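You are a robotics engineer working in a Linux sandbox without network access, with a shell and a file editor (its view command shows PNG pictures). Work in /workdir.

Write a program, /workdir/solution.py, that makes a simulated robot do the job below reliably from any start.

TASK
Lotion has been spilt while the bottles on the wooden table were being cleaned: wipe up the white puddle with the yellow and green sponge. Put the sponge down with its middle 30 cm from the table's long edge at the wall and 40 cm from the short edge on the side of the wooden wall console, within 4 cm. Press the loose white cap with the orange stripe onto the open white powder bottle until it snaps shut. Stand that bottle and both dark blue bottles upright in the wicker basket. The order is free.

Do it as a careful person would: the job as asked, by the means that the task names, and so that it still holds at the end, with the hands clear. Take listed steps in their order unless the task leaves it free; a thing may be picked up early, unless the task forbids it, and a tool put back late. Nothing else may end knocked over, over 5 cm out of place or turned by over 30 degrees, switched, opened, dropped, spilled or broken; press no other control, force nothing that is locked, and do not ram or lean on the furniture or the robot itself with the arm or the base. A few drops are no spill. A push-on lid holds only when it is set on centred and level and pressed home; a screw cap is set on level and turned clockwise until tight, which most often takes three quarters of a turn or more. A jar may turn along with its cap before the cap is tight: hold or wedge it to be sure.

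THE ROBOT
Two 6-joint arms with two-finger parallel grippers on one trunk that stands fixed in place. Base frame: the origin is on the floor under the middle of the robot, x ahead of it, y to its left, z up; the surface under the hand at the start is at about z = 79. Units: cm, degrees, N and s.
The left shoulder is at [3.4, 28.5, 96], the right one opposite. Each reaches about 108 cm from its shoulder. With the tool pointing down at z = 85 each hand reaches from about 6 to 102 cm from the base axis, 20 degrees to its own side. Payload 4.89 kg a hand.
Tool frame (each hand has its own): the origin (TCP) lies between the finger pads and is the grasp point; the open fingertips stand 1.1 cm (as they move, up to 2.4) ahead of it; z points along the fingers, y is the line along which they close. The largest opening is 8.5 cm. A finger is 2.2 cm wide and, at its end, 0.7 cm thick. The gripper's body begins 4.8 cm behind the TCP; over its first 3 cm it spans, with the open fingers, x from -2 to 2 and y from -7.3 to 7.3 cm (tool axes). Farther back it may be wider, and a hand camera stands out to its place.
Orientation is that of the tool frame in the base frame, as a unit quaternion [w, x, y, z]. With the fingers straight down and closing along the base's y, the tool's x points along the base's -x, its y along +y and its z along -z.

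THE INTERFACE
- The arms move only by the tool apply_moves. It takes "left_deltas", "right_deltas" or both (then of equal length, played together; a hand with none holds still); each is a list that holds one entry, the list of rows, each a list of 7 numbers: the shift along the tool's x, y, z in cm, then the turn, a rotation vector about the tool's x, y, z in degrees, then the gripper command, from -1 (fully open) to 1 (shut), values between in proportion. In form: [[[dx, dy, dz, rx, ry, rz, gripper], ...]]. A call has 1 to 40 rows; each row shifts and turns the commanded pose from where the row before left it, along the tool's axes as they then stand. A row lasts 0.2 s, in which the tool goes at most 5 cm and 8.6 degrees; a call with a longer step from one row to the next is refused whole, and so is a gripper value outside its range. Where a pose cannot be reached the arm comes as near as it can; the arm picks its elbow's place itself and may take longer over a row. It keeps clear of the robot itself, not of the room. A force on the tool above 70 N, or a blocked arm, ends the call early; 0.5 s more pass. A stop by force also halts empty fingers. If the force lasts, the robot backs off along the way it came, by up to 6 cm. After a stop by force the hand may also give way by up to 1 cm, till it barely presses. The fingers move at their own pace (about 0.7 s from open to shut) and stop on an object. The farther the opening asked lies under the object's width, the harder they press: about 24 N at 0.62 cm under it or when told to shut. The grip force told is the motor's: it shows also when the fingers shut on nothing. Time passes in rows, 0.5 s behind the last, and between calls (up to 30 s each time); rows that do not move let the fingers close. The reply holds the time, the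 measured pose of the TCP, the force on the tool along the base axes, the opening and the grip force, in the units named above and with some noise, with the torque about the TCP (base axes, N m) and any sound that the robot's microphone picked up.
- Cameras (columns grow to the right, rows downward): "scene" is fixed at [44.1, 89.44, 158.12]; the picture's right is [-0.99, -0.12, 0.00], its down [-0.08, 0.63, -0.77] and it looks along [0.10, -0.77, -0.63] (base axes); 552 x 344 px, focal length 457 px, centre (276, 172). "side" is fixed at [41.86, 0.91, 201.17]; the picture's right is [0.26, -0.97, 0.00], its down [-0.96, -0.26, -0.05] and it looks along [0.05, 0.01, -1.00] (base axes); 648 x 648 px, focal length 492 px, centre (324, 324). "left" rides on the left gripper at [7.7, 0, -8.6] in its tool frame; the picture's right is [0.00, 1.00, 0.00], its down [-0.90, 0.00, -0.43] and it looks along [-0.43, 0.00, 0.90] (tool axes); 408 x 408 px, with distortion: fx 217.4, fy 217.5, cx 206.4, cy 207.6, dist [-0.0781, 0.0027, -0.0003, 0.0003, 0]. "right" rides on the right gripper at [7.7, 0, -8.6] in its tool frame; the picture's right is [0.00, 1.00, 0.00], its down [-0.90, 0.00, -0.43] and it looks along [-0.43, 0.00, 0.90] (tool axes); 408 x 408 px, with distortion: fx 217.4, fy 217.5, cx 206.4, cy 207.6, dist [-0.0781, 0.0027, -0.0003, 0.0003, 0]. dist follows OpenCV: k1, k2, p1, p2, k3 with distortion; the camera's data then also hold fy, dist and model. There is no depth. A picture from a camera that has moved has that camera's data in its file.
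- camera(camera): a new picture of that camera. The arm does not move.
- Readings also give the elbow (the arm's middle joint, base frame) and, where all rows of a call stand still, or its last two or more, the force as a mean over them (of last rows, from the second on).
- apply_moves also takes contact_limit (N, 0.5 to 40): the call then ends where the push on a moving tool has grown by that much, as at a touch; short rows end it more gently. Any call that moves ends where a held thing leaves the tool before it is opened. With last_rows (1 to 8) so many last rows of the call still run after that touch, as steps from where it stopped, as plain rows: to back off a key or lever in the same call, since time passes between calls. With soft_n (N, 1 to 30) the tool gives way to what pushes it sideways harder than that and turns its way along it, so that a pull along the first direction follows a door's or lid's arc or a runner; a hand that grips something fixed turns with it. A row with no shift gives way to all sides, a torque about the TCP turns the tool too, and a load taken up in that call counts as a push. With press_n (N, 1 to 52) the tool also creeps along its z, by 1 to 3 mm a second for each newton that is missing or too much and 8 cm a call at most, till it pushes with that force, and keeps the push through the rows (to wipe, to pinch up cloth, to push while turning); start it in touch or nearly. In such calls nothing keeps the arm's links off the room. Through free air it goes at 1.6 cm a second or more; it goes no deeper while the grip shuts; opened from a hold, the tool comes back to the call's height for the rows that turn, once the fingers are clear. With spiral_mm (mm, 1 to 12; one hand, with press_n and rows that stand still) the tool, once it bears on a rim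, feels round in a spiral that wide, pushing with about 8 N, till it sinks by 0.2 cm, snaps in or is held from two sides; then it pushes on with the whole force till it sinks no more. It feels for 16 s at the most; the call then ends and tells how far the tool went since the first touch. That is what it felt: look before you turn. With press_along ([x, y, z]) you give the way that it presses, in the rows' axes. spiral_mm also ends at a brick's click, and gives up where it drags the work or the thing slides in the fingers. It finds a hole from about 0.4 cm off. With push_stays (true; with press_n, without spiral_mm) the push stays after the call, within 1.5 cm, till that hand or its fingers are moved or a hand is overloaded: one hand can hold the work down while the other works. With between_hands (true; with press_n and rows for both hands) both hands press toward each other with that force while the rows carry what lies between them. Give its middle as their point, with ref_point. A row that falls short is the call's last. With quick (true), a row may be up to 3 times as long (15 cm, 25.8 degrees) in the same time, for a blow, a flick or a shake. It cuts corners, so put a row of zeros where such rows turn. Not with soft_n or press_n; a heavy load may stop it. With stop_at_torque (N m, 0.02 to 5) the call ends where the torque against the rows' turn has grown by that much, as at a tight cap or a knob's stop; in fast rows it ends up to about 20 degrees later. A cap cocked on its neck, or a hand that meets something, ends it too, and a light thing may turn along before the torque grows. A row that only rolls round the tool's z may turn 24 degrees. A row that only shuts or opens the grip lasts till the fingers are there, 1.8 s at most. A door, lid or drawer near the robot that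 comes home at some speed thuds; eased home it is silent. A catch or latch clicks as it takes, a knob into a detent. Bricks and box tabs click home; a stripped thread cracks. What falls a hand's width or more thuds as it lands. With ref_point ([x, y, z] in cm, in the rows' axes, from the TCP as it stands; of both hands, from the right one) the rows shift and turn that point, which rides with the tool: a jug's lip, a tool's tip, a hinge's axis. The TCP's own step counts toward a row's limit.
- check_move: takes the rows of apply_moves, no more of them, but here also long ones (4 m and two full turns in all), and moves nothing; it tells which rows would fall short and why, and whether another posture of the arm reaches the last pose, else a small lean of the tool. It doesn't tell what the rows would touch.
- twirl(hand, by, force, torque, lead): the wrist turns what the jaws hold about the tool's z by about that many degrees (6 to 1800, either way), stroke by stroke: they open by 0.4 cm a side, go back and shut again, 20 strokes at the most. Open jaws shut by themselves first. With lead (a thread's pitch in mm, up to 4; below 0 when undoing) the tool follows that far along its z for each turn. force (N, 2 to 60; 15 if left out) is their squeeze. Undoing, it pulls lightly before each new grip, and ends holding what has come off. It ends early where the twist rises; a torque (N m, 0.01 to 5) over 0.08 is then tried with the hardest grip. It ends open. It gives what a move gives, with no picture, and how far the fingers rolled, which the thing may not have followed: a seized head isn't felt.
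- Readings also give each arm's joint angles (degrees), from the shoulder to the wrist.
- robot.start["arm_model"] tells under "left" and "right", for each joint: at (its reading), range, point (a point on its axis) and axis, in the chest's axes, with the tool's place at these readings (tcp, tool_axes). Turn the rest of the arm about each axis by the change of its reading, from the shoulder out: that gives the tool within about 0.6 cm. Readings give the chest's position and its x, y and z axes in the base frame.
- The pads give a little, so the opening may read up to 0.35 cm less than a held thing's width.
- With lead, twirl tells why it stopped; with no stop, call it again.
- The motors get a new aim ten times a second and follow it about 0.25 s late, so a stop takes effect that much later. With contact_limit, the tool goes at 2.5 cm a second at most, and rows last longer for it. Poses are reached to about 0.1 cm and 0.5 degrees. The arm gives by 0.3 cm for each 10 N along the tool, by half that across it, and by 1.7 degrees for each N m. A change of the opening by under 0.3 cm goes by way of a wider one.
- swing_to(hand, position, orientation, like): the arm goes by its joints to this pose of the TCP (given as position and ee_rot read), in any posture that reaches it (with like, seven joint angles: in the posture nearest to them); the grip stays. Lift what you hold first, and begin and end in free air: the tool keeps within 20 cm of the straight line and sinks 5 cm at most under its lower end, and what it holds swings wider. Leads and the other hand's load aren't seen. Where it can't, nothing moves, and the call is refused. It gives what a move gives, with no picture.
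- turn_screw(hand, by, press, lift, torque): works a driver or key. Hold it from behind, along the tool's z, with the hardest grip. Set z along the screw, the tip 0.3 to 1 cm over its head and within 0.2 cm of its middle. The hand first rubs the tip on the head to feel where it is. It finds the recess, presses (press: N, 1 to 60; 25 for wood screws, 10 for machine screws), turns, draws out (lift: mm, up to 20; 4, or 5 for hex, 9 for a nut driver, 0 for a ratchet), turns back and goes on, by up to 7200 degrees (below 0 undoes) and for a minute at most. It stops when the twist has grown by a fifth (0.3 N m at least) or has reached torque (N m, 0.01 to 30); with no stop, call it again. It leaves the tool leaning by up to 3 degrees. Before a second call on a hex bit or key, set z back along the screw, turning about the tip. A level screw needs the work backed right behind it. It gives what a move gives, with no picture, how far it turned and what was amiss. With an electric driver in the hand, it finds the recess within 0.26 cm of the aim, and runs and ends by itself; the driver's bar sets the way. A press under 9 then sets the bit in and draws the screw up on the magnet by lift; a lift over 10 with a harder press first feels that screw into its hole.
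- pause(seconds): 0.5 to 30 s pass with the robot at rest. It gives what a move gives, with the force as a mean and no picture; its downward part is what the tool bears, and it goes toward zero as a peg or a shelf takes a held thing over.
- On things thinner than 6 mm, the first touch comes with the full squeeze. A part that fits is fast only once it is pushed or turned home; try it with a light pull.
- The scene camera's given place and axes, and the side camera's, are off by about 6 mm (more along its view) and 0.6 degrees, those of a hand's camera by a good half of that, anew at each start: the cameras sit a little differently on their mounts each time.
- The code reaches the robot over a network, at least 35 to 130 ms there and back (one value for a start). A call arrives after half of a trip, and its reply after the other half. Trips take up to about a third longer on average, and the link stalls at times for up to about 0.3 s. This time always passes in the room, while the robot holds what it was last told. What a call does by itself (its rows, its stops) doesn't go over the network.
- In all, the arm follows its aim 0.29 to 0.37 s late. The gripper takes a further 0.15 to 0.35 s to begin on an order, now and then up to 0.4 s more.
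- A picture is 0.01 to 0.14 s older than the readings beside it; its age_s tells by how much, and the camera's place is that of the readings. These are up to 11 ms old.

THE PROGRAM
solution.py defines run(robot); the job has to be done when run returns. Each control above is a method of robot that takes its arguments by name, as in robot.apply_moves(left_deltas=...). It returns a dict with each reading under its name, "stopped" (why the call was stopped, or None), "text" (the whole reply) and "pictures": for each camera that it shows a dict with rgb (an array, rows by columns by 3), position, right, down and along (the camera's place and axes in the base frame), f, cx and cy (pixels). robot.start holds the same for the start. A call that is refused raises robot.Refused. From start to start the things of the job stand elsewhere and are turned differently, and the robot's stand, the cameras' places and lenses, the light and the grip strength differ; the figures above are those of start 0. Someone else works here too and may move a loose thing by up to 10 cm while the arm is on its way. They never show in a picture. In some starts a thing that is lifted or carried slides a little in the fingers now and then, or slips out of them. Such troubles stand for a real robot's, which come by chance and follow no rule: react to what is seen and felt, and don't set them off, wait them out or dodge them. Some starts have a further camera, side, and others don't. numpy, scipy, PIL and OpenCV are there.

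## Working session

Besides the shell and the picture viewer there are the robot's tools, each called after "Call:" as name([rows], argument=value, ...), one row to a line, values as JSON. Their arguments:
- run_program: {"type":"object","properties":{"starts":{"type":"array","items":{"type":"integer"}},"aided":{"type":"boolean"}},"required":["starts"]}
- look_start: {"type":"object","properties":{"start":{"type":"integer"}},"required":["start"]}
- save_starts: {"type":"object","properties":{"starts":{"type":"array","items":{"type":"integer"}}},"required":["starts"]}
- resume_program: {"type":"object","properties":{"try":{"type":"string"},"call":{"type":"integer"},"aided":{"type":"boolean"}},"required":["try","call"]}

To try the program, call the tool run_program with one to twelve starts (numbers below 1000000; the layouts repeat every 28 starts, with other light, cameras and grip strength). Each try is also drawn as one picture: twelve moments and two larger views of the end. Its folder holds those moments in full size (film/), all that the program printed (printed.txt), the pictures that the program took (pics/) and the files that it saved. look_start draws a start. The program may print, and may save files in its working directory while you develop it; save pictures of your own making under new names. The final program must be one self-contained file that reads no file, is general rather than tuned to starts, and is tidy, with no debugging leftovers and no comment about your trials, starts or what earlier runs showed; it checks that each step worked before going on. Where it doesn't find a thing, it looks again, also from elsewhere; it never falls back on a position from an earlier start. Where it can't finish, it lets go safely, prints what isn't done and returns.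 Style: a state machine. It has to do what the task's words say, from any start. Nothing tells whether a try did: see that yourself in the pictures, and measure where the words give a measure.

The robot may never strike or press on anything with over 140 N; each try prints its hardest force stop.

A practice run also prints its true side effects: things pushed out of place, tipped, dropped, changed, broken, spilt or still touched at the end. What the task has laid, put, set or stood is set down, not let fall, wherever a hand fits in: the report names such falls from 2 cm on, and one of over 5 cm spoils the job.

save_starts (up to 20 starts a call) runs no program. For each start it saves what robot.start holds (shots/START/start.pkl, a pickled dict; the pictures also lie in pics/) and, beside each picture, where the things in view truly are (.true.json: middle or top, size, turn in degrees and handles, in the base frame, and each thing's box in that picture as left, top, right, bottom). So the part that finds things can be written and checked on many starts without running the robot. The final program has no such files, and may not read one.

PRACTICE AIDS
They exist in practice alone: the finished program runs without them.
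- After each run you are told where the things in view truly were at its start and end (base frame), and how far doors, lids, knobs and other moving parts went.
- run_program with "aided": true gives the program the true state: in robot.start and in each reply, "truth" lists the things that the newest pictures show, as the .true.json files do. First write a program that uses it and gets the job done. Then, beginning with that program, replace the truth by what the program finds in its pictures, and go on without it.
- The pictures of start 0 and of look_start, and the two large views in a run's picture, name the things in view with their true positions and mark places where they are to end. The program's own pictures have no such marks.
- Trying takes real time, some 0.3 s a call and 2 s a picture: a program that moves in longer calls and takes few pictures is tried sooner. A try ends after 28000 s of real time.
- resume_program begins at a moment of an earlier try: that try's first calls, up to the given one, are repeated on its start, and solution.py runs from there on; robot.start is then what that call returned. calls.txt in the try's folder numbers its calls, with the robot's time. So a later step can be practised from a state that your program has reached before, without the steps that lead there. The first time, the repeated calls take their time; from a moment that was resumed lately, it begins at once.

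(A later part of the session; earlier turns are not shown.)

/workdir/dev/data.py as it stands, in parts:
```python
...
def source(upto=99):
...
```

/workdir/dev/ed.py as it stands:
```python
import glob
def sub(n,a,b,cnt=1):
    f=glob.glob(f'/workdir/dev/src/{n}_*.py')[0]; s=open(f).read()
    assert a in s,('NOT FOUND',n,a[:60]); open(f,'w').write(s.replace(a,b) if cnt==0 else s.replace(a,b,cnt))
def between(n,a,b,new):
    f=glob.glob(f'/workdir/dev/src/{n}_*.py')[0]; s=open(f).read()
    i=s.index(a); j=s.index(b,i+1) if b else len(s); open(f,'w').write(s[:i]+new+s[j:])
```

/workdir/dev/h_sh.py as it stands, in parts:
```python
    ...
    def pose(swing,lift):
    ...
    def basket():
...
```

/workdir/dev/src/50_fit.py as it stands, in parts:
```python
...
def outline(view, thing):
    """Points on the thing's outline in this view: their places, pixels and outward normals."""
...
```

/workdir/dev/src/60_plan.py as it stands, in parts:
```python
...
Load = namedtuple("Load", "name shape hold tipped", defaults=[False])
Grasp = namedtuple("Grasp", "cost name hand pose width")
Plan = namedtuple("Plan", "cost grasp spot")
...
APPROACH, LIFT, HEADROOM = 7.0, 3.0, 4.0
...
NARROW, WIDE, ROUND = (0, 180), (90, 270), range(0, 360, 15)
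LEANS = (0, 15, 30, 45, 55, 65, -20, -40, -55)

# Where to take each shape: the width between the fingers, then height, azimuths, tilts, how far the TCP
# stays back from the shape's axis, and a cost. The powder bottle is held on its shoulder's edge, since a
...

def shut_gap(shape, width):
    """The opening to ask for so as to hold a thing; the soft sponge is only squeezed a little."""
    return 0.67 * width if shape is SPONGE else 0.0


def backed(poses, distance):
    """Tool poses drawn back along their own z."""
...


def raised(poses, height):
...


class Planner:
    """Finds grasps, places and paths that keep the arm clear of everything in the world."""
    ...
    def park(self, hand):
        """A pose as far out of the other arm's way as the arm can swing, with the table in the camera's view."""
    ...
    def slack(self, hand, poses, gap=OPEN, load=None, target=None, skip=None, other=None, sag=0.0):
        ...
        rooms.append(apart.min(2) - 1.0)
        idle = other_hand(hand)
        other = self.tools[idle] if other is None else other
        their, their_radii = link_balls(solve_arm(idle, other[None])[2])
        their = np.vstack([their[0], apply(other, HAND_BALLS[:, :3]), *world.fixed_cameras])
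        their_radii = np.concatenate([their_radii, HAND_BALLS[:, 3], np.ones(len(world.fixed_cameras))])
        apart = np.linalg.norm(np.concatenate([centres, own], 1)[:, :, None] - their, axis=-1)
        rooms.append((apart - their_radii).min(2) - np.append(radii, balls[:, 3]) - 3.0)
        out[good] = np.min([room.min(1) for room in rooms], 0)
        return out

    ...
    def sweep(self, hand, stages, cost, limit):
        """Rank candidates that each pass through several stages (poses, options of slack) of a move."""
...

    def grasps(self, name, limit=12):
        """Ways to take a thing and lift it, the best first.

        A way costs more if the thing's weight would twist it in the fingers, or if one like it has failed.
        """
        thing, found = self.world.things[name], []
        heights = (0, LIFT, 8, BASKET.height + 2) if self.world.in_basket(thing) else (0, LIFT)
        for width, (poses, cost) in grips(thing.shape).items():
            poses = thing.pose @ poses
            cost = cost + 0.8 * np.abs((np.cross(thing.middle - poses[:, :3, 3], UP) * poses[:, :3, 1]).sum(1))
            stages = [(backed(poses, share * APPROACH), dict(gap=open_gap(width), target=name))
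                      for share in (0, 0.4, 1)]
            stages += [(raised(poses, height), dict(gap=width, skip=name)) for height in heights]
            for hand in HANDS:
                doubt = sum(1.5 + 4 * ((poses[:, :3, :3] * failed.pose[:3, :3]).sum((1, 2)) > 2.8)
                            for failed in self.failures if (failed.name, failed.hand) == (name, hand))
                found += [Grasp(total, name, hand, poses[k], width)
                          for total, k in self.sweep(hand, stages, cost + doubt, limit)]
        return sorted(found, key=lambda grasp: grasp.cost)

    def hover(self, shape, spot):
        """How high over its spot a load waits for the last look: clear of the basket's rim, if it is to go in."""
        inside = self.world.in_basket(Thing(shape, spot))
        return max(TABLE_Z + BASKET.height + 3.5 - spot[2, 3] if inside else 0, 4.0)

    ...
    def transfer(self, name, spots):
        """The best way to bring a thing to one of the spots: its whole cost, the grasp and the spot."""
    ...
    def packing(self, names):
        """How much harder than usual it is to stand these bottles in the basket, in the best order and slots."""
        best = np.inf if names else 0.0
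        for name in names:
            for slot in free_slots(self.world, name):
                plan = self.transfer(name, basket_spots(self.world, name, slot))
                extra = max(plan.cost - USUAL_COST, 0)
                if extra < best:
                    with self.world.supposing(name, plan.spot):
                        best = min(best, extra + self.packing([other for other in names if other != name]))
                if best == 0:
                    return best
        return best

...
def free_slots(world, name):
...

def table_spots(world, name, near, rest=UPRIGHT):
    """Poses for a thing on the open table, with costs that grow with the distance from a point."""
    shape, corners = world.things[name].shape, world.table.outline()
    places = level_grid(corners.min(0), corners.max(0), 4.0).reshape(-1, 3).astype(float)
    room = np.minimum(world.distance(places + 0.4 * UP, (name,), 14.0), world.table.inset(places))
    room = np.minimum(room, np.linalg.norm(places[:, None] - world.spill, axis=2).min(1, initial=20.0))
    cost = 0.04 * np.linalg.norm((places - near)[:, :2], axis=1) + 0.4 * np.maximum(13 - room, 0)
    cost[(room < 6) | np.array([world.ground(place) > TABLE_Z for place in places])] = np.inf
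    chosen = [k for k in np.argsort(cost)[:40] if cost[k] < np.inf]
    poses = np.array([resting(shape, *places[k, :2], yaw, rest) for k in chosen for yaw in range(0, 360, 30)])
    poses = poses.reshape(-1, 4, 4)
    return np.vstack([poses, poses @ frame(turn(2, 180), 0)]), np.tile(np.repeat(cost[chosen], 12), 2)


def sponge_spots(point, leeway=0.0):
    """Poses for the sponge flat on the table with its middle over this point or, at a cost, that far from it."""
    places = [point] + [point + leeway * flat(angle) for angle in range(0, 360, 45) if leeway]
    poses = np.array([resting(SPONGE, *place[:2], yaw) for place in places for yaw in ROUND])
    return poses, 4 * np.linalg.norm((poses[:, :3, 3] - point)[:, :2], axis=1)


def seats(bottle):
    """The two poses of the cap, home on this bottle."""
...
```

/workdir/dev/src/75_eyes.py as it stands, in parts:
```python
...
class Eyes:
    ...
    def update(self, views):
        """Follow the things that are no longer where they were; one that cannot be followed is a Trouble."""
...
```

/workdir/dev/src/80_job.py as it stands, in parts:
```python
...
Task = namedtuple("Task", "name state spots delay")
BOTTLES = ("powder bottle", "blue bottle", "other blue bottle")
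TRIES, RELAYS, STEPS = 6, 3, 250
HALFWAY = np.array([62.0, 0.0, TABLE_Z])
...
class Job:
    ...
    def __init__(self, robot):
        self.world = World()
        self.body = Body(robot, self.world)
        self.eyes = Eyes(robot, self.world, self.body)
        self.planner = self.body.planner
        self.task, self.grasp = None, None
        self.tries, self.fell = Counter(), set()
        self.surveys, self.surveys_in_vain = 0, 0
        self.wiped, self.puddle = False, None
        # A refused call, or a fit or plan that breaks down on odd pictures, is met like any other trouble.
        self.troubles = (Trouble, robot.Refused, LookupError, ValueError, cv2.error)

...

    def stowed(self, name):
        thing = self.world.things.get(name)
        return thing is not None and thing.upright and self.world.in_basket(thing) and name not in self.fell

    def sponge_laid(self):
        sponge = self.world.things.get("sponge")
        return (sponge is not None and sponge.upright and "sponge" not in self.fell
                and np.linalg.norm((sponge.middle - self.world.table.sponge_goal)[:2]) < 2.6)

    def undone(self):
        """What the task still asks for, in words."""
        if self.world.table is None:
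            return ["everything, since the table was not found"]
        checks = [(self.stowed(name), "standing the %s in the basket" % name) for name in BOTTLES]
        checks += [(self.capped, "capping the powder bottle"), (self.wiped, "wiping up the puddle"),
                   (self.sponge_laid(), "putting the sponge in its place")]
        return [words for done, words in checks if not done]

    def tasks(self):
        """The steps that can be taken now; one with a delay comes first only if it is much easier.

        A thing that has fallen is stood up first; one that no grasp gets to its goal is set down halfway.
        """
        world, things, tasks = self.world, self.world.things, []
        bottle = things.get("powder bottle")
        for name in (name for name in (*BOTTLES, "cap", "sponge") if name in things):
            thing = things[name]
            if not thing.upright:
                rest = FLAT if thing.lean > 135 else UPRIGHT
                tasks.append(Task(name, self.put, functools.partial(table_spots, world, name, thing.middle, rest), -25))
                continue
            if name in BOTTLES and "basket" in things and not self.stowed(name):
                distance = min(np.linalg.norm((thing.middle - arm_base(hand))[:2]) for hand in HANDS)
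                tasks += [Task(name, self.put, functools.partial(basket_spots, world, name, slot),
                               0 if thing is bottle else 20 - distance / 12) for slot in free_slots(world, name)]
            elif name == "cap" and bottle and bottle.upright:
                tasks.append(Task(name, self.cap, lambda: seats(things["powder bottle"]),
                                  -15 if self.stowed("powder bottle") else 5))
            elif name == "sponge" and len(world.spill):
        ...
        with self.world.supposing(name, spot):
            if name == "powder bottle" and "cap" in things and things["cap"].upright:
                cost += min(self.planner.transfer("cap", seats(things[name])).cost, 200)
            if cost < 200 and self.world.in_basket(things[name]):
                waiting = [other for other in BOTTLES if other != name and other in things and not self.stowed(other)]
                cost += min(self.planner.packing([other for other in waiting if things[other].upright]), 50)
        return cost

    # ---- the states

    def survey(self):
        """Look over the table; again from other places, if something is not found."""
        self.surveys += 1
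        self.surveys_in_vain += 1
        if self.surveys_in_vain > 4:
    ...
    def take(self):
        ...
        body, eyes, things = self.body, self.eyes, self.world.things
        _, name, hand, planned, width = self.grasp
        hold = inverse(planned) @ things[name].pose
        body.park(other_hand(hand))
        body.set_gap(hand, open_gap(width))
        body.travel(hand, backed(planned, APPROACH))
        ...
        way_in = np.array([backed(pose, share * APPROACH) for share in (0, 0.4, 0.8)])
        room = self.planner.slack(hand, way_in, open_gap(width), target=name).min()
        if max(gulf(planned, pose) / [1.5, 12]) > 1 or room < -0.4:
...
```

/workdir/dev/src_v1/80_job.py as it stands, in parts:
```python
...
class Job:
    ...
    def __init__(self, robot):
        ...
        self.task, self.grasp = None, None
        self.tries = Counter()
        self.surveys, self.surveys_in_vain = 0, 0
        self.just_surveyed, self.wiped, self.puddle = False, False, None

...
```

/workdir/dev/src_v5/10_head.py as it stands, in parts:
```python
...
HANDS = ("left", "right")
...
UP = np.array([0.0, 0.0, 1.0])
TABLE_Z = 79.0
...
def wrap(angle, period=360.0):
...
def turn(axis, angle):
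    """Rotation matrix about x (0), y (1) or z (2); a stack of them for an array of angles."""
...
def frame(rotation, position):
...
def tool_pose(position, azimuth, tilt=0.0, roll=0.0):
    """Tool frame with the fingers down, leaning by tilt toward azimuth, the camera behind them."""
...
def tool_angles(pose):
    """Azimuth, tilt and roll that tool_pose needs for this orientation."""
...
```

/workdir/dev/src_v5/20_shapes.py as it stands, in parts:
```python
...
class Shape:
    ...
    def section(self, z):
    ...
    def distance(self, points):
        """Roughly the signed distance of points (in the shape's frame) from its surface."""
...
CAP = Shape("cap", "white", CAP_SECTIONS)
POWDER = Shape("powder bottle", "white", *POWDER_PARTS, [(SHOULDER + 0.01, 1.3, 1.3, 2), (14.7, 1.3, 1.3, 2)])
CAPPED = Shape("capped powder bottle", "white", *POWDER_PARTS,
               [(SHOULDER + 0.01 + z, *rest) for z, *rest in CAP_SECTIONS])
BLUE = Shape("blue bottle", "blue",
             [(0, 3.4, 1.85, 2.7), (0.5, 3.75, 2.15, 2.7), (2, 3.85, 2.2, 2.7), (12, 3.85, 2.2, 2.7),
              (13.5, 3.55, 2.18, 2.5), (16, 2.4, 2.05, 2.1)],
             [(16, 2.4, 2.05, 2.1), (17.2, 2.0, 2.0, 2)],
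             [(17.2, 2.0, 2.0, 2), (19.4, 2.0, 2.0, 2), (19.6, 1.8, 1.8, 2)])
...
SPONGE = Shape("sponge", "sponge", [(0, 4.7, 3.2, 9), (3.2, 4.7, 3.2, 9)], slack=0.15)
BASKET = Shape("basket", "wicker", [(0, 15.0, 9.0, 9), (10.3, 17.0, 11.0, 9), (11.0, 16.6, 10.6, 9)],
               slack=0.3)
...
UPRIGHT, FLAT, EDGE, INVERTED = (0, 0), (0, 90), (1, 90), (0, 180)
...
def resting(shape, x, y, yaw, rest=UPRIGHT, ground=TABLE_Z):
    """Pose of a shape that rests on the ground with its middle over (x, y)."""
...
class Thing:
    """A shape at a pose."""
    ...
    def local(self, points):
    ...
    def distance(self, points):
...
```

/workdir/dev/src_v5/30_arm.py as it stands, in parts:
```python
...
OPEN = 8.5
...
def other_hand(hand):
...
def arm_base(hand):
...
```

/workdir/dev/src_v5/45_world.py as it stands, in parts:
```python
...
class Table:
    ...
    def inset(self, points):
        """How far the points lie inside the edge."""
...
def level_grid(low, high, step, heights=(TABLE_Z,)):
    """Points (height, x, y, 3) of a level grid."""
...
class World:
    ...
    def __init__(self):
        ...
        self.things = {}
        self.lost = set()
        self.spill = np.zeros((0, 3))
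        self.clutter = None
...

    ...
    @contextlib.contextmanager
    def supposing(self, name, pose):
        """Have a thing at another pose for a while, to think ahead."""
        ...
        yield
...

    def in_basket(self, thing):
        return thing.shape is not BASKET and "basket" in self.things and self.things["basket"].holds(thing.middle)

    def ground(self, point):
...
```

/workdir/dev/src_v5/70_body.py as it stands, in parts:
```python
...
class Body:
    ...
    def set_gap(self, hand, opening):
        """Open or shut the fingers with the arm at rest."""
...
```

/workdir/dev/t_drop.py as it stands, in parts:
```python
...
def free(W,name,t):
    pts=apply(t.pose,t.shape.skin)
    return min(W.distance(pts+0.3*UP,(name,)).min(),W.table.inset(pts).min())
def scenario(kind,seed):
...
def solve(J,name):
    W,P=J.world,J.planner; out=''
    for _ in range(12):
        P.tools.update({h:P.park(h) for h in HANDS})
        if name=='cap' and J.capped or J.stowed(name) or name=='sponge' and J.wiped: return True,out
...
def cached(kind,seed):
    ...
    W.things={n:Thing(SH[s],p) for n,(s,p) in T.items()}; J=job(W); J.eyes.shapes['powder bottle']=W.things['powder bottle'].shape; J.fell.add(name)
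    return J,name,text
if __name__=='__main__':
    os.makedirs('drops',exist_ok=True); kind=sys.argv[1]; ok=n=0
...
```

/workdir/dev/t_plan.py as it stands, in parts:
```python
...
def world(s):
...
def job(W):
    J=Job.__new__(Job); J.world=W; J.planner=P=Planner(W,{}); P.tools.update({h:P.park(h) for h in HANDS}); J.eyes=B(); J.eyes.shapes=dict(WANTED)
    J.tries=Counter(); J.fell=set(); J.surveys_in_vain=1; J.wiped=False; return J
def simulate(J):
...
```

```bash
cd /workdir/dev; cat o1.txt | tail -8; for f in ../runs/*/printed.txt; do d=$(dirname $f); if grep -q "left the fingers" $f && ! grep -q "^drop" $f; then echo $d; grep "left the" $f; [ -f $d/log.txt ] && grep -B2 -m1 "left the fingers" $d/log.txt | cut -c1-150; fi; done; ls -d ../runs/* | wc -l
```

```text
17 FAIL lay20 cap rest(1, 90) IN room1.5 at [38. 17.] yaw77  sp bl ot* po* po ot* po* po ot* po* po 7
19 FAIL lay16 cap rest(0, 90) out room2.8 at [64. 16.] yaw-101  bl ot sp po* po po* po po* po 10
20 FAIL lay24 cap rest(0, 90) out room3.6 at [52. 16.] yaw26  bl ot sp po* po po* po po* po 8
21 FAIL lay8 cap rest(0, 180) out room0.9 at [60. 26.] yaw-7  bl ot sp po* po po* po po* po 11
22 FAIL lay21 cap rest(0, 90) IN room0.0 at [39. 23.] yaw165  sp bl ot* po* po ot* po* po ot* po* po 8
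23 FAIL lay1 cap rest(0, 180) out room8.0 at [75. 14.] yaw169  bl ot ca(c42 w7 ->90) sp po* po po* po po* po 10
24 FAIL lay10 cap rest(0, 90) out room-0.0 at [51.  7.] yaw-155  bl ot sp po* po po* po po* po 7
27 FAIL lay0 cap rest(0, 180) out room8.0 at [80.  4.] yaw-20  bl ot ca(c43 w7 ->90) sp po* po po* po po* po 8
../runs/012_start107
Trouble: the cap left the fingers
54 96.5 l 5 [66.95, 6.81, 85.12] F [0.1, -0.4, 0.2] gap 4.09 31.5   
55 100.0 l 23 [57.74, 41.02, 93.81] F [0.8, -0.5, 0.5] gap 0.0 25.9  stopped in row 15 (left hand): the held thing left the tool; the commanded pose i
!! cap the cap left the fingers
../runs/019_start303
Trouble: the powder bottle left the fingers
100 185.9 r 5 [72.64, 22.19, 91.98] F [-0.6, 1.0, 4.5] gap 4.0 23.8   
101 188.3 r 26 [72.61, 22.07, 106.35] F [1.8, -0.7, -0.4] gap 0.0 13.2  stopped in row 9 (right hand): the held thing left the tool; the commanded pos
!! put the powder bottle left the fingers
../runs/027_start512
Trouble: the cap left the fingers
127
```

```bash
cd /workdir/dev; pkill -f t_drop; python - <<'E'
from ed import *
sub(60,'Grasp = namedtuple("Grasp", "cost name hand pose width")','Grasp = namedtuple("Grasp", "cost name hand pose width gap")')
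between(60,"# Where to take each shape","def shut_gap",'''STEEP, OVER = (55, 65, -55, -65), (80, 95, 110, 125, -80, -95, -110, -125)
ALL_ROUND = range(-135, 181, 15)

# Where to take each shape: the width between the fingers, then height, azimuths, tilts, how far the TCP
# stays back from the shape's axis, a cost, and rolls if any. The powder bottle is held on its shoulder's
# edge, since a pad that ends just under that edge hooks into it. The dearer grips are for fallen things.
GRIPS = {
    BLUE: [(4.1, 17.5, NARROW, LEANS, 0.0, 0.0), (4.1, 18.4, ROUND, LEANS, 0.0, 0.5),
           (4.1, 18.2, ROUND, STEEP, 0.8, 2.0), (4.1, 17.8, ROUND, OVER, 0.8, 8.0),
           (7.7, 10.5, WIDE, STEEP + OVER, 0.4, 5.0), (4.4, 10.5, NARROW, STEEP + OVER, 1.0, 5.0)],
    POWDER: [(4.1, 12.2, np.add(NARROW, skew), LEANS, 0.0, abs(skew) / 12) for skew in (0, -12, 12, -24, 24)]
    + [(7.0, 12.2, WIDE, LEANS, 0.0, 2.5), (7.0, 8.0, WIDE, STEEP + OVER, 0.4, 3.0),
       (4.1, 8.0, NARROW, STEEP + OVER, 1.0, 4.0)],
    CAP: [(4.1, 3.2, np.add(NARROW, skew), (0, 15, 30, -15, -30), 0.0, abs(skew) / 6) for skew in (0, -15, 15)]
    + [(7.0, 2.8, WIDE, (0, 15, 30, -15, -30), 0.0, 4.0), (7.0, 2.0, WIDE, ALL_ROUND, 0.8, 6.0),
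       (4.1, 2.0, NARROW, ALL_ROUND, 1.2, 6.0), (4.1, 2.0, ROUND, (0,), 1.2, 50.0, 90, -90)],
    SPONGE: [(6.4, 2.8, NARROW, (0, 15, 30, -15, -30), 0.0, 0.0), (6.4, 1.6, NARROW, (45, -45), 1.5, 0.0)],
}
GRIPS[CAPPED] = [(width, 13.4 if height > 10 else height, azimuths, tilts, back + more, cost + more)
                 for width, height, azimuths, tilts, back, cost in GRIPS[POWDER] for more in (0.0, 0.8)]


@functools.lru_cache(maxsize=None)
def grips(shape):
    """For each width of a grip on this shape, the tool poses in the shape's frame and their costs."""
    ways, level = {}, 1.0 if shape.height > 10 else 30.0
    for width, height, azimuths, tilts, back, cost, *rolls in GRIPS[shape]:
        for azimuth, tilt, roll in itertools.product(azimuths, tilts, rolls or [0]):
            ways.setdefault(width, []).append((backed(tool_pose(height * UP, azimuth, tilt, roll), back),
                                               cost + level * (min(abs(tilt), 65) / 55) ** 2 + (tilt < 0)))
    return {width: [np.array(column) for column in zip(*rows)] for width, rows in ways.items()}


def open_gap(width, play=2.8):
    """The opening with which the fingers come to a thing of this width, and leave it."""
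    return min(width + play, OPEN)


''')
between(60,"    def grasps(self","    def hover",'''    def grasps(self, name, limit=12):
        """Ways to take a thing and lift it, the best first; with the fingers less open, if it has fallen.

        A way costs more if the thing's weight would twist it in the fingers, or if one like it has failed.
        """
        thing, found = self.world.things[name], []
        heights = (0, LIFT, 8, BASKET.height + 2) if self.world.in_basket(thing) else (0, LIFT)
        for width, (poses, cost) in grips(thing.shape).items():
            poses, gap = thing.pose @ poses, open_gap(width, 1.4) if name in self.world.fallen else open_gap(width)
            cost = cost + 0.8 * np.abs((np.cross(thing.middle - poses[:, :3, 3], UP) * poses[:, :3, 1]).sum(1))
            stages = [(backed(poses, share * APPROACH), dict(gap=gap, target=name)) for share in (0, 0.4, 1)]
            stages += [(raised(poses, height), dict(gap=width, skip=name)) for height in heights]
            for hand in HANDS:
                doubt = sum(1.5 + 4 * ((poses[:, :3, :3] * failed.pose[:3, :3]).sum((1, 2)) > 2.8)
                            for failed in self.failures if (failed.name, failed.hand) == (name, hand))
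                found += [Grasp(total, name, hand, poses[k], width, gap)
                          for total, k in self.sweep(hand, stages, cost + doubt, limit)]
        return sorted(found, key=lambda grasp: grasp.cost)

''')
between(60,"def table_spots","def sponge_spots",'''def table_spots(world, name, near, lying=False):
    """Poses for a thing on the open table, with costs that grow with the distance from a point.

    If it may also lie, that costs much more; least with its top toward the robot, whence it is easily stood up.
    """
    shape, corners = world.things[name].shape, world.table.outline()
    places = level_grid(corners.min(0), corners.max(0), 4.0).reshape(-1, 3).astype(float)
    room = np.minimum(world.distance(places + 0.4 * UP, (name,), 14.0), world.table.inset(places))
    room = np.minimum(room, np.linalg.norm(places[:, None] - world.spill, axis=2).min(1, initial=20.0))
    cost = 0.04 * np.linalg.norm((places - near)[:, :2], axis=1) + 0.4 * np.maximum(13 - room, 0)
    cost[(room < 6) | np.array([world.ground(place) > TABLE_Z for place in places])] = np.inf
    chosen = [k for k in np.argsort(cost)[:40] if cost[k] < np.inf]
    ways = list(itertools.product((UPRIGHT, FLAT) if lying else (UPRIGHT,), chosen, range(0, 360, 30)))
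    poses = np.array([resting(shape, *places[k, :2], yaw, rest) for rest, k, yaw in ways]).reshape(-1, 4, 4)
    cost = np.array([cost[k] + 70 * (rest == FLAT) for rest, k, _ in ways]) + 10 * poses[:, 0, 2]
    return np.vstack([poses, poses @ frame(turn(2, 180), 0)]), np.tile(cost, 2)


''')
sub(45,"        self.lost = set()\n","        self.lost, self.fallen = set(), set()\n")
sub(80,"        self.tries, self.fell = Counter(), set()\n","        self.tries = Counter()\n")
sub(80,"self.fell","self.world.fallen",0)
sub(80,'''                rest = FLAT if thing.lean > 135 else UPRIGHT
                tasks.append(Task(name, self.put, functools.partial(table_spots, world, name, thing.middle, rest), -25))
''','''                tasks.append(Task(name, self.put, functools.partial(table_spots, world, name, thing.middle, True), -200))
''')
sub(80,"_, name, hand, planned, width = self.grasp","_, name, hand, planned, width, gap = self.grasp")
sub(80,"body.set_gap(hand, open_gap(width))","body.set_gap(hand, gap)")
sub(80,"way_in, open_gap(width), target","way_in, gap, target")
E
sed -i 's/J.fell=set(); //' t_plan.py; sed -i 's/J\.fell/J.world.fallen/g' t_drop.py; sed -i "s/'\*\" if t.state==J.relay/&/" t_drop.py
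python - <<'E'
s=open('/workdir/dev/t_drop.py').read()
s=s.replace("J,name,text\nif","J,name,text\nif").replace("    for _ in range(12):\n        P.tools","    J.tries['powder bottle',J.relay]=2*int(os.environ.get('FAST',0))\n    for _ in range(12):\n        P.tools")
open('/workdir/dev/t_drop.py','w').write(s)
E
export OMP_NUM_THREADS=1 OPENBLAS_NUM_THREADS=1 FAST=1; (timeout 560 python t_drop.py cap 28 > o1.txt 2>&1 &) ; timeout 560 python t_drop.py blue 30 > o2.txt 2>&1; cat o2.txt; while pgrep -f t_drop.py >/dev/null; do sleep 3; done; cat o1.txt
```

```text
0 FAIL lay1 other blue bottle rest(0, 90) IN room-0.0 at [56.  7.] yaw-31  bl sp 2
1 FAIL lay13 other blue bottle rest(0, 90) IN room-0.0 at [35. 43.] yaw-162  sp 0
3 FAIL lay22 blue bottle rest(0, 90) out room-0.0 at [51. 33.] yaw172  ot sp 1
6 FAIL lay12 other blue bottle rest(0, 90) out room-0.0 at [ 50. -11.] yaw-117  bl sp* sp* sp* 4
12 FAIL lay17 blue bottle rest(0, 90) IN room-0.0 at [37. 35.] yaw-19  sp 0
16 FAIL lay15 blue bottle rest(0, 90) IN room-0.0 at [36. 34.] yaw139  ot sp 1
19 FAIL lay16 other blue bottle rest(0, 90) IN room-0.0 at [49. 32.] yaw-101  sp 0
20 FAIL lay24 blue bottle rest(0, 90) IN room-0.0 at [34. -5.] yaw-110  ot sp 1
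22 FAIL lay21 blue bottle rest(0, 90) IN room-0.0 at [34. 27.] yaw18  ot sp 1
23 FAIL lay1 blue bottle rest(0, 90) IN room-0.0 at [35. 15.] yaw-165  sp 0
24 FAIL lay10 blue bottle rest(0, 90) out room-0.0 at [53. 16.] yaw-45  ot sp 2
25 FAIL lay14 blue bottle rest(0, 90) IN room-0.0 at [55. 11.] yaw44  ot sp 2
27 FAIL lay0 blue bottle rest(0, 90) IN room-0.0 at [45. 11.] yaw65  ot sp 2
blue 17 of 30
0 FAIL lay1 cap rest(0, 180) IN room0.1 at [51. 13.] yaw-67  bl ot sp po* po 10
3 FAIL lay22 cap rest(0, 0) IN room0.4 at [45. 28.] yaw34  bl ot sp po* po 10
4 FAIL lay20 cap rest(1, 90) out room-0.0 at [50. 10.] yaw-164  bl ot sp po* po 7
5 FAIL lay18 cap rest(1, 90) out room1.0 at [65. 26.] yaw138  bl ot sp po* po 8
9 FAIL lay11 cap rest(1, 90) IN room-0.0 at [57. 10.] yaw175  ot bl sp po* po 3
10 FAIL lay21 cap rest(1, 90) IN room-0.0 at [37. 16.] yaw-175  bl ot sp po* po 11
13 FAIL lay25 cap rest(1, 90) out room0.2 at [50. 26.] yaw-5  bl ot sp po* 10
14 FAIL lay4 cap rest(1, 90) out room0.2 at [43. 22.] yaw-39  bl ot sp po* po 7
17 FAIL lay20 cap rest(1, 90) IN room1.5 at [38. 17.] yaw77  sp bl ot* ot* ot* po* po 7
21 FAIL lay8 cap rest(0, 180) out room0.9 at [60. 26.] yaw-7  bl ot sp po* po 10
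24 FAIL lay10 cap rest(0, 90) out room-0.0 at [51.  7.] yaw-155  ca(c54 w4 ->90) ca(c49 w7 ->90) ca(c49 w7 ->90) ca(c49 w7 ->90) ca(c49 w7 ->90) ca(c49 w7 ->90) bl ot sp po* po 27
cap 17 of 28
```

```bash
cd /workdir/dev; cat > t_why.py <<'E'
import t_drop,t_plan
from t_drop import *
src=source(80).replace("        out[good] = np.min([room.min(1) for room in rooms], 0)\n","        out[good] = np.min([room.min(1) for room in rooms], 0); self.rooms=np.full((len(out),len(rooms)),-99.); self.rooms[good]=np.array([room.min(1) for room in rooms]).T\n")
G={}; exec(src,G); 
import types
slack=types.FunctionType(G['Planner'].slack.__code__,vars(t_plan),'slack',G['Planner'].slack.__defaults__); Planner.slack=slack
for seed in map(int,sys.argv[2:]):
    J,name,text=cached(sys.argv[1],seed); W,P=J.world,J.planner; th=W.things[name]; print(seed,text,'local',W.things['basket'].local(th.middle).round(1),'relyaw %.0f'%wrap(th.yaw-W.things['basket'].yaw))
    for empty in (0,1):
        if empty:
            for n in [n for n in W.things if n!=name and W.in_basket(W.things[n])]: del W.things[n]
        best=[]
        for width,(poses,cost) in grips(th.shape).items():
            poses=th.pose@poses; gap=open_gap(width,1.4)
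            for hand in HANDS:
                R=[]
                for sh in (0,.4,1): P.slack(hand,backed(poses,sh*APPROACH),gap,target=name,other=P.park(other_hand(hand))); R.append(P.rooms)
                R=np.min(R,0); k=np.argmax(R.min(1)); best.append((R[k].min().round(2),width,hand,tool_angles(poses[k]).round(0).tolist(),R[k].round(1).tolist()))
        print('   ',max(best))
E
python t_why.py cap 0 3 4 5 9 10 13 14 17 21; python t_why.py blue 0 1 3 6 12 16 19 20 22 23 24 25 27
```

```text
0 lay1 cap rest(0, 180) IN room0.1 at [51. 13.] yaw-67 local [4.3 1.4 2.8] relyaw -59
    (np.float64(-0.95), 7.0, 'right', [23.0, -30.0, 0.0], [0.7, -1.0, 7.9, 2.0, 13.6, 23.8])
    (np.float64(2.04), 4.1, 'right', [-67.0, -15.0, -0.0], [4.2, 2.2, 7.5, 2.0, 20.7, 21.3])
3 lay22 cap rest(0, 0) IN room0.4 at [45. 28.] yaw34 local [-4.2  2.5  2.8] relyaw -123
    (np.float64(-0.6), 7.0, 'right', [124.0, 30.0, 0.0], [-0.1, -0.6, 7.9, 2.0, 21.5, 13.9])
    (np.float64(1.98), 4.1, 'right', [34.0, -15.0, 0.0], [4.2, 2.0, 7.1, 2.0, 14.8, 11.5])
4 lay20 cap rest(1, 90) out room-0.0 at [50. 10.] yaw-164 local [16.4  7.2  3.5] relyaw -77
    (np.float64(-0.6), 4.1, 'right', [-164.0, -30.0, 0.0], [-0.3, -0.6, 9.1, 2.0, 17.6, 17.7])
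    (np.float64(-0.6), 4.1, 'right', [-164.0, -30.0, 0.0], [-0.3, -0.6, 9.1, 2.0, 17.6, 17.7])
5 lay18 cap rest(1, 90) out room1.0 at [65. 26.] yaw138 local [ 10.7 -13.2   3.5] relyaw 78
    (np.float64(0.96), 4.1, 'left', [138.0, 30.0, 0.0], [4.2, 1.0, 9.1, 2.0, 14.8, 38.0])
    (np.float64(0.96), 4.1, 'left', [138.0, 30.0, 0.0], [4.2, 1.0, 9.1, 2.0, 14.8, 38.0])
9 lay11 cap rest(1, 90) IN room-0.0 at [57. 10.] yaw175 local [ -8.6 -10.    4.3] relyaw 69
    (np.float64(-0.6), 4.1, 'right', [175.0, -30.0, 0.0], [0.3, -0.6, 12.3, 2.0, 17.4, 17.1])
    (np.float64(-0.6), 4.1, 'right', [175.0, -45.0, 0.0], [-0.2, -0.6, 11.8, 2.0, 14.8, 12.2])
10 lay21 cap rest(1, 90) IN room-0.0 at [37. 16.] yaw-175 local [15.1  5.8  4.3] relyaw -21
    (np.float64(-0.6), 4.1, 'right', [-175.0, -60.0, 0.0], [4.0, -0.6, 9.2, 2.0, 10.1, 5.1])
    (np.float64(-0.6), 4.1, 'right', [-175.0, -60.0, 0.0], [4.0, -0.6, 9.2, 2.0, 10.1, 5.1])
13 lay25 cap rest(1, 90) out room0.2 at [50. 26.] yaw-5 local [-2.2  5.6  3.5] relyaw 136
    (np.float64(-0.6), 4.1, 'right', [-5.0, -30.0, 0.0], [-0.4, -0.6, 9.1, 2.0, 16.2, 17.3])
    (np.float64(-0.6), 4.1, 'right', [-5.0, -30.0, 0.0], [-0.4, -0.6, 9.1, 2.0, 16.2, 17.3])
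14 lay4 cap rest(1, 90) out room0.2 at [43. 22.] yaw-39 local [  1.3 -12.3   3.5] relyaw 129
    (np.float64(-0.6), 4.1, 'right', [-39.0, -15.0, 0.0], [1.0, -0.6, 9.9, 2.0, 20.2, 8.8])
    (np.float64(-0.6), 4.1, 'right', [-39.0, -60.0, 0.0], [-0.2, -0.6, 6.0, 2.0, 21.2, 16.0])
17 lay20 cap rest(1, 90) IN room1.5 at [38. 17.] yaw77 local [ 8.6 -4.2  4.3] relyaw 164
    (np.float64(-0.49), 4.1, 'right', [167.0, -15.0, -0.0], [2.0, -0.5, 13.1, 1.8, 18.3, 3.7])
    (np.float64(-0.2), 4.1, 'right', [167.0, -0.0, 0.0], [3.9, -0.2, 14.1, 1.8, 19.2, 8.5])
21 lay8 cap rest(0, 180) out room0.9 at [60. 26.] yaw-7 local [-15.2  13.5   2. ] relyaw 149
    (np.float64(0.16), 4.1, 'left', [-7.0, -30.0, -0.0], [3.1, 0.2, 3.5, 2.0, 13.5, 40.9])
    (np.float64(0.16), 4.1, 'left', [-7.0, -30.0, -0.0], [3.1, 0.2, 3.5, 2.0, 13.5, 40.9])
0 lay1 other blue bottle rest(0, 90) IN room-0.0 at [56.  7.] yaw-31 local [10.7 -3.6  3. ] relyaw -23
    (np.float64(4.2), 4.4, 'left', [-31.0, 55.0, 90.0], [4.2, 7.4, 211.3, 12.4, 44.5])
    (np.float64(4.2), 4.4, 'left', [-31.0, 55.0, 90.0], [4.2, 7.4, 211.3, 12.4, 44.5])
1 lay13 other blue bottle rest(0, 90) IN room-0.0 at [35. 43.] yaw-162 local [-12.2  -4.    3. ] relyaw -66
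    (np.float64(1.34), 4.1, 'left', [108.0, -35.0, -15.0], [1.5, 1.3, 2.1, 1.5, 2.2, 38.0])
    (np.float64(1.34), 4.1, 'left', [108.0, -35.0, -15.0], [1.5, 1.3, 2.1, 1.5, 2.2, 38.0])
3 lay22 blue bottle rest(0, 90) out room-0.0 at [51. 33.] yaw172 local [-8.  -4.7  2.2] relyaw 15
    (np.float64(0.45), 4.1, 'left', [-98.0, 35.0, 0.0], [1.8, 0.4, 2.4, 1.5, 20.5, 47.6])
    (np.float64(0.45), 4.1, 'left', [-98.0, 35.0, 0.0], [1.8, 0.4, 2.4, 1.5, 20.5, 47.6])
6 lay12 other blue bottle rest(0, 90) out room-0.0 at [ 50. -11.] yaw-117 local [-12.6 -14.1   2.2] relyaw 148
    (np.float64(-0.02), 7.7, 'right', [-27.0, -35.0, 0.0], [3.5, -0.0, 3.6, 0.8, 19.3, 36.7])
    (np.float64(-0.02), 7.7, 'right', [-27.0, -35.0, 0.0], [3.5, -0.0, 3.6, 0.8, 19.3, 36.7])
12 lay17 blue bottle rest(0, 90) IN room-0.0 at [37. 35.] yaw-19 local [-15.4   4.6   3. ] relyaw 57
    (np.float64(-0.6), 7.7, 'right', [71.0, 10.0, 0.0], [0.4, -0.6, 8.1, 0.8, 18.2, 4.0])
    (np.float64(1.78), 4.1, 'right', [-109.0, -25.0, -15.0], [4.1, 2.1, 2.4, 1.8, 21.1, 5.4])
16 lay15 blue bottle rest(0, 90) IN room-0.0 at [36. 34.] yaw139 local [7.8 0.3 3. ] relyaw -26
    (np.float64(-0.6), 4.1, 'left', [49.0, -60.0, -15.0], [2.1, -0.6, 0.6, 0.9, 14.8, 48.0])
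    (np.float64(-0.05), 7.7, 'right', [49.0, -10.0, -0.0], [3.6, -0.1, 8.1, 0.8, 14.8, 1.0])
19 lay16 other blue bottle rest(0, 90) IN room-0.0 at [49. 32.] yaw-101 local [8.3 6.3 3. ] relyaw -133
    (np.float64(-0.6), 7.7, 'right', [-11.0, -20.0, 0.0], [1.1, -0.6, 7.5, 0.8, 17.3, 12.1])
    (np.float64(-0.6), 7.7, 'right', [-11.0, 10.0, 0.0], [0.1, -0.6, 8.1, 0.8, 17.8, 5.3])
20 lay24 blue bottle rest(0, 90) IN room-0.0 at [34. -5.] yaw-110 local [11.3 -8.8  3. ] relyaw -53
    (np.float64(-0.22), 4.1, 'right', [-20.0, 70.0, -15.0], [2.0, -0.2, 1.5, 1.1, 11.4, 16.3])
    (np.float64(-0.22), 4.1, 'right', [-20.0, 70.0, -15.0], [2.0, -0.2, 1.5, 1.1, 11.4, 16.3])
22 lay21 blue bottle rest(0, 90) IN room-0.0 at [34. 27.] yaw18 local [12.5 -5.1  3. ] relyaw 172
    (np.float64(-0.6), 7.7, 'right', [108.0, 25.0, 0.0], [-0.5, -0.6, 7.2, 0.8, 21.2, 4.1])
    (np.float64(-0.6), 7.7, 'right', [108.0, 25.0, 0.0], [-0.5, -0.6, 7.2, 0.8, 21.2, 4.1])
23 lay1 blue bottle rest(0, 90) IN room-0.0 at [35. 15.] yaw-165 local [-11.9   1.5   3. ] relyaw -157
    (np.float64(-0.6), 7.7, 'right', [-75.0, 10.0, 0.0], [0.5, -0.6, 8.1, 0.8, 18.2, 2.1])
    (np.float64(-0.6), 7.7, 'right', [-75.0, 10.0, 0.0], [0.5, -0.6, 8.1, 0.8, 18.2, 2.1])
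24 lay10 blue bottle rest(0, 90) out room-0.0 at [53. 16.] yaw-45 local [-2.3 15.4  2.2] relyaw 40
    (np.float64(-0.01), 7.7, 'left', [45.0, -35.0, 0.0], [3.5, -0.0, 3.6, 0.8, 20.1, 39.5])
    (np.float64(-0.01), 7.7, 'left', [45.0, -35.0, 0.0], [3.5, -0.0, 3.6, 0.8, 20.1, 39.5])
25 lay14 blue bottle rest(0, 90) IN room-0.0 at [55. 11.] yaw44 local [ 2.5 -7.9  3. ] relyaw -44
    (np.float64(0.11), 4.1, 'right', [-46.0, -60.0, 15.0], [4.0, 0.1, 0.6, 0.9, 20.8, 37.8])
    (np.float64(0.11), 4.1, 'right', [-46.0, -60.0, 15.0], [4.0, 0.1, 0.6, 0.9, 20.8, 37.8])
27 lay0 blue bottle rest(0, 90) IN room-0.0 at [45. 11.] yaw65 local [-5.8  8.8  3. ] relyaw -68Traceback (most recent call last):
  File "/workdir/dev/t_why.py", line 18, in <module>
    R=np.min(R,0); k=np.argmax(R.min(1)); best.append((R[k].min().round(2),width,hand,tool_angles(poses[k]).round(0).tolist(),R[k].round(1).tolist()))
    return _wrapreduction(a, np.minimum, 'min', axis, None, out,
                          keepdims=keepdims, initial=initial, where=where)
    return ufunc.reduce(obj, axis, dtype, out, **passkwargs)
           ~~~~~~~~~~~~^^^^^^^^^^^^^^^^^^^^^^^^^^^^^^^^^^^^^
ValueError: setting an array element with a sequence. The requested array has an inhomogeneous shape after 1 dimensions. The detected shape was (3,) + inhomogeneous part.
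```

```bash
cd /workdir/dev; rm -r drops; python - <<'E'
from ed import *
s=open('/workdir/dev/t_drop.py').read()
s=s.replace("    return min(W.distance(pts+0.3*UP,(name,)).min(),W.table.inset(pts).min())","""    b=W.things['basket']; d=BASKET.distance(b.local(pts)*[1,1,0]+np.clip(b.local(pts),[0,0,2.5],[0,0,8.5])*UP)
    a,c,_=BASKET.section(np.minimum(b.local(pts)[:,2],10)); L=np.abs(b.local(pts)); inner=np.minimum(np.minimum(a-L[:,0],c-L[:,1]),(a+c-2-L[:,0]-L[:,1])/1.414)
    wall=(inner-1.1).min() if W.in_basket(t) else (-inner).min()
    return min(W.distance(pts+0.3*UP,(name,'basket')).min(),W.table.inset(pts).min(),wall)""")
s=s.replace("    J.tries['powder bottle',J.relay]=2*int(os.environ.get('FAST',0))\n","")
s=s.replace("for _ in range(12):\n        P.tools","for _ in range(14):\n        P.tools")
open('/workdir/dev/t_drop.py','w').write(s)
sub(60,"poses, gap = thing.pose @ poses, open_gap(width, 1.4) if name in self.world.fallen else open_gap(width)","poses, gap = thing.pose @ poses, open_gap(width, 1.4) if self.world.astray(name) else open_gap(width)")
sub(45,'''    def in_basket(self, thing):''','''    def astray(self, name):
        """Whether a thing has fallen, or lies tipped over, and has not been set right since."""
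        return name in self.fallen or not self.things[name].upright

    def in_basket(self, thing):''')
between(80,"    def stowed(self","    def undone",'''    def stowed(self, name):
        world = self.world
        return name in world.things and world.in_basket(world.things[name]) and not world.astray(name)

    def sponge_laid(self):
        world = self.world
        return ("sponge" in world.things and not world.astray("sponge")
                and np.linalg.norm((world.things["sponge"].middle - world.table.sponge_goal)[:2]) < 2.6)

''')
between(80,"    def tasks(self","    # ---- the states",'''    def crowded(self):
        """Whether a fallen thing cannot be gripped now, but could if the bottles were out of the basket."""
        world, stowed = self.world, [name for name in BOTTLES if self.stowed(name)]
        for name in MOVABLE:
            if name in world.things and world.astray(name) and not self.planner.grasps(name):
                with world.supposing(dict.fromkeys(stowed)):
                    if self.planner.grasps(name):
                        return True
        return False

    def tasks(self):
        """The steps that can be taken now; one with a delay comes first only if it is much easier.

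        A thing that has fallen is stood up first, and bottles in its way are taken out of the basket again.
        A thing that no grasp gets to its goal is set down halfway.
        """
        world, things, tasks = self.world, self.world.things, []
        bottle, crowded = things.get("powder bottle"), self.crowded()
        for name in (name for name in MOVABLE if name in things):
            thing, relay_delay = things[name], 100 + 10 * self.tries[name, self.relay]
            if not thing.upright:
                spots = functools.partial(table_spots, world, name, thing.middle, lying=True)
                tasks.append(Task(name, self.put, spots, -300))
                continue
            if name in BOTTLES and "basket" in things and not (self.stowed(name) or crowded):
                distance = min(np.linalg.norm((thing.middle - arm_base(hand))[:2]) for hand in HANDS)
                tasks += [Task(name, self.put, functools.partial(basket_spots, world, name, slot),
                               0 if thing is bottle else 20 - distance / 12) for slot in free_slots(world, name)]
            elif name == "cap" and bottle and bottle.upright:
                tasks.append(Task(name, self.cap, lambda: seats(things["powder bottle"]),
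                                  -15 if self.stowed("powder bottle") or world.astray(name) else 5))
            elif name == "sponge" and len(world.spill):
                tasks.append(Task(name, self.wipe, lambda: sponge_spots(world.spill.mean(0)), 40))
            elif name == "sponge" and not self.sponge_laid():
                tasks.append(Task(name, self.put, lambda: sponge_spots(world.table.sponge_goal, 2.0), 40))
            elif not (crowded and self.stowed(name) or thing is bottle and self.cap_in_reach()):
                continue
            tasks.append(Task(name, self.relay, functools.partial(table_spots, world, name, HALFWAY), relay_delay))
        return [task for task in tasks if self.tries[task.name, task.state]
                < (RELAYS if task.state == self.relay else TRIES + 2 * self.tries[task.name, self.relay])]

    def cap_in_reach(self):
        things = self.world.things
        return "cap" in things and things["cap"].upright and bool(self.planner.grasps("cap"))

    def sequel(self, name, spot):
        """What leaving a bottle at this spot adds to the steps after it: its cap, and the other bottles."""
        things, cost = self.world.things, 0.0
        with self.world.supposing({name: spot}):
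            if name == "powder bottle" and "cap" in things and things["cap"].upright:
                cost += min(self.planner.transfer("cap", seats(things[name])).cost, 200)
            if cost < 200 and self.world.in_basket(things[name]):
                waiting = [other for other in BOTTLES if other != name and other in things and not self.stowed(other)]
                cost += min(self.planner.packing([other for other in waiting if things[other].upright]), 50)
        return cost

''')
sub(80,'TRIES, RELAYS','MOVABLE = (*BOTTLES, "cap", "sponge")\nTRIES, RELAYS')
between(45,"    def supposing","    def astray",'''    def supposing(self, poses):
        """Have the named things at other poses, or away for None, for a while, to think ahead."""
        standing = {name: self.things.pop(name) for name in poses}
        self.things.update({name: Thing(standing[name].shape, pose) for name, pose in poses.items() if pose is not None})
        try:
            yield
        finally:
            self.things.update(standing)

''')
sub(60,"self.world.supposing(name, plan.spot)","self.world.supposing({name: plan.spot})")
E
export OMP_NUM_THREADS=1 OPENBLAS_NUM_THREADS=1; (timeout 570 python t_drop.py cap 50 > o1.txt 2>&1 &) ; timeout 570 python t_drop.py blue 40 > o2.txt 2>&1; cat o2.txt; while pgrep -f t_drop.py >/dev/null; do sleep 3; done; cat o1.txt
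```

```text
3 FAIL lay22 blue bottle rest(0, 90) out room0.2 at [60. 23.] yaw172  ot sp 2
15 FAIL lay26 blue bottle rest(0, 90) out room0.0 at [76. 28.] yaw-101  sp 1
blue 22 of 24
0 FAIL lay1 cap rest(0, 180) IN room0.1 at [51. 13.] yaw-67  sp po* po bl bl* ot ot* bl bl* bl po* bl* po bl 281
2 FAIL lay1 cap rest(0, 90) IN room0.0 at [51.  6.] yaw20  sp bl ot* ot* ot* 9
4 FAIL lay20 cap rest(1, 90) out room2.2 at [56. 26.] yaw-76  ca(c51 w4 ->90) ca(c45 w7 ->90) ca(c43 w7 ->90) ca(c43 w7 ->90) ca(c43 w7 ->90) ca(c43 w7 ->90) bl ot sp 28
5 FAIL lay18 cap rest(1, 90) out room1.0 at [65. 26.] yaw138  bl ot sp 8
9 FAIL lay11 cap rest(1, 90) IN room0.1 at [53. 10.] yaw175  sp bl ot* ot* ot* 6
10 FAIL lay21 cap rest(1, 90) IN room0.2 at [38. 19.] yaw-175  sp bl ot* ot* ot* 5
13 FAIL lay25 cap rest(1, 90) out room0.2 at [55. 20.] yaw-5  bl ot sp 9
14 FAIL lay4 cap rest(1, 90) out room0.2 at [43. 22.] yaw-39  bl ot sp 8
17 FAIL lay20 cap rest(1, 90) IN room1.8 at [38. 17.] yaw77  sp bl ot* ot* ot* 7
21 FAIL lay8 cap rest(0, 180) out room1.0 at [60. 26.] yaw-7  bl ot sp 11
```

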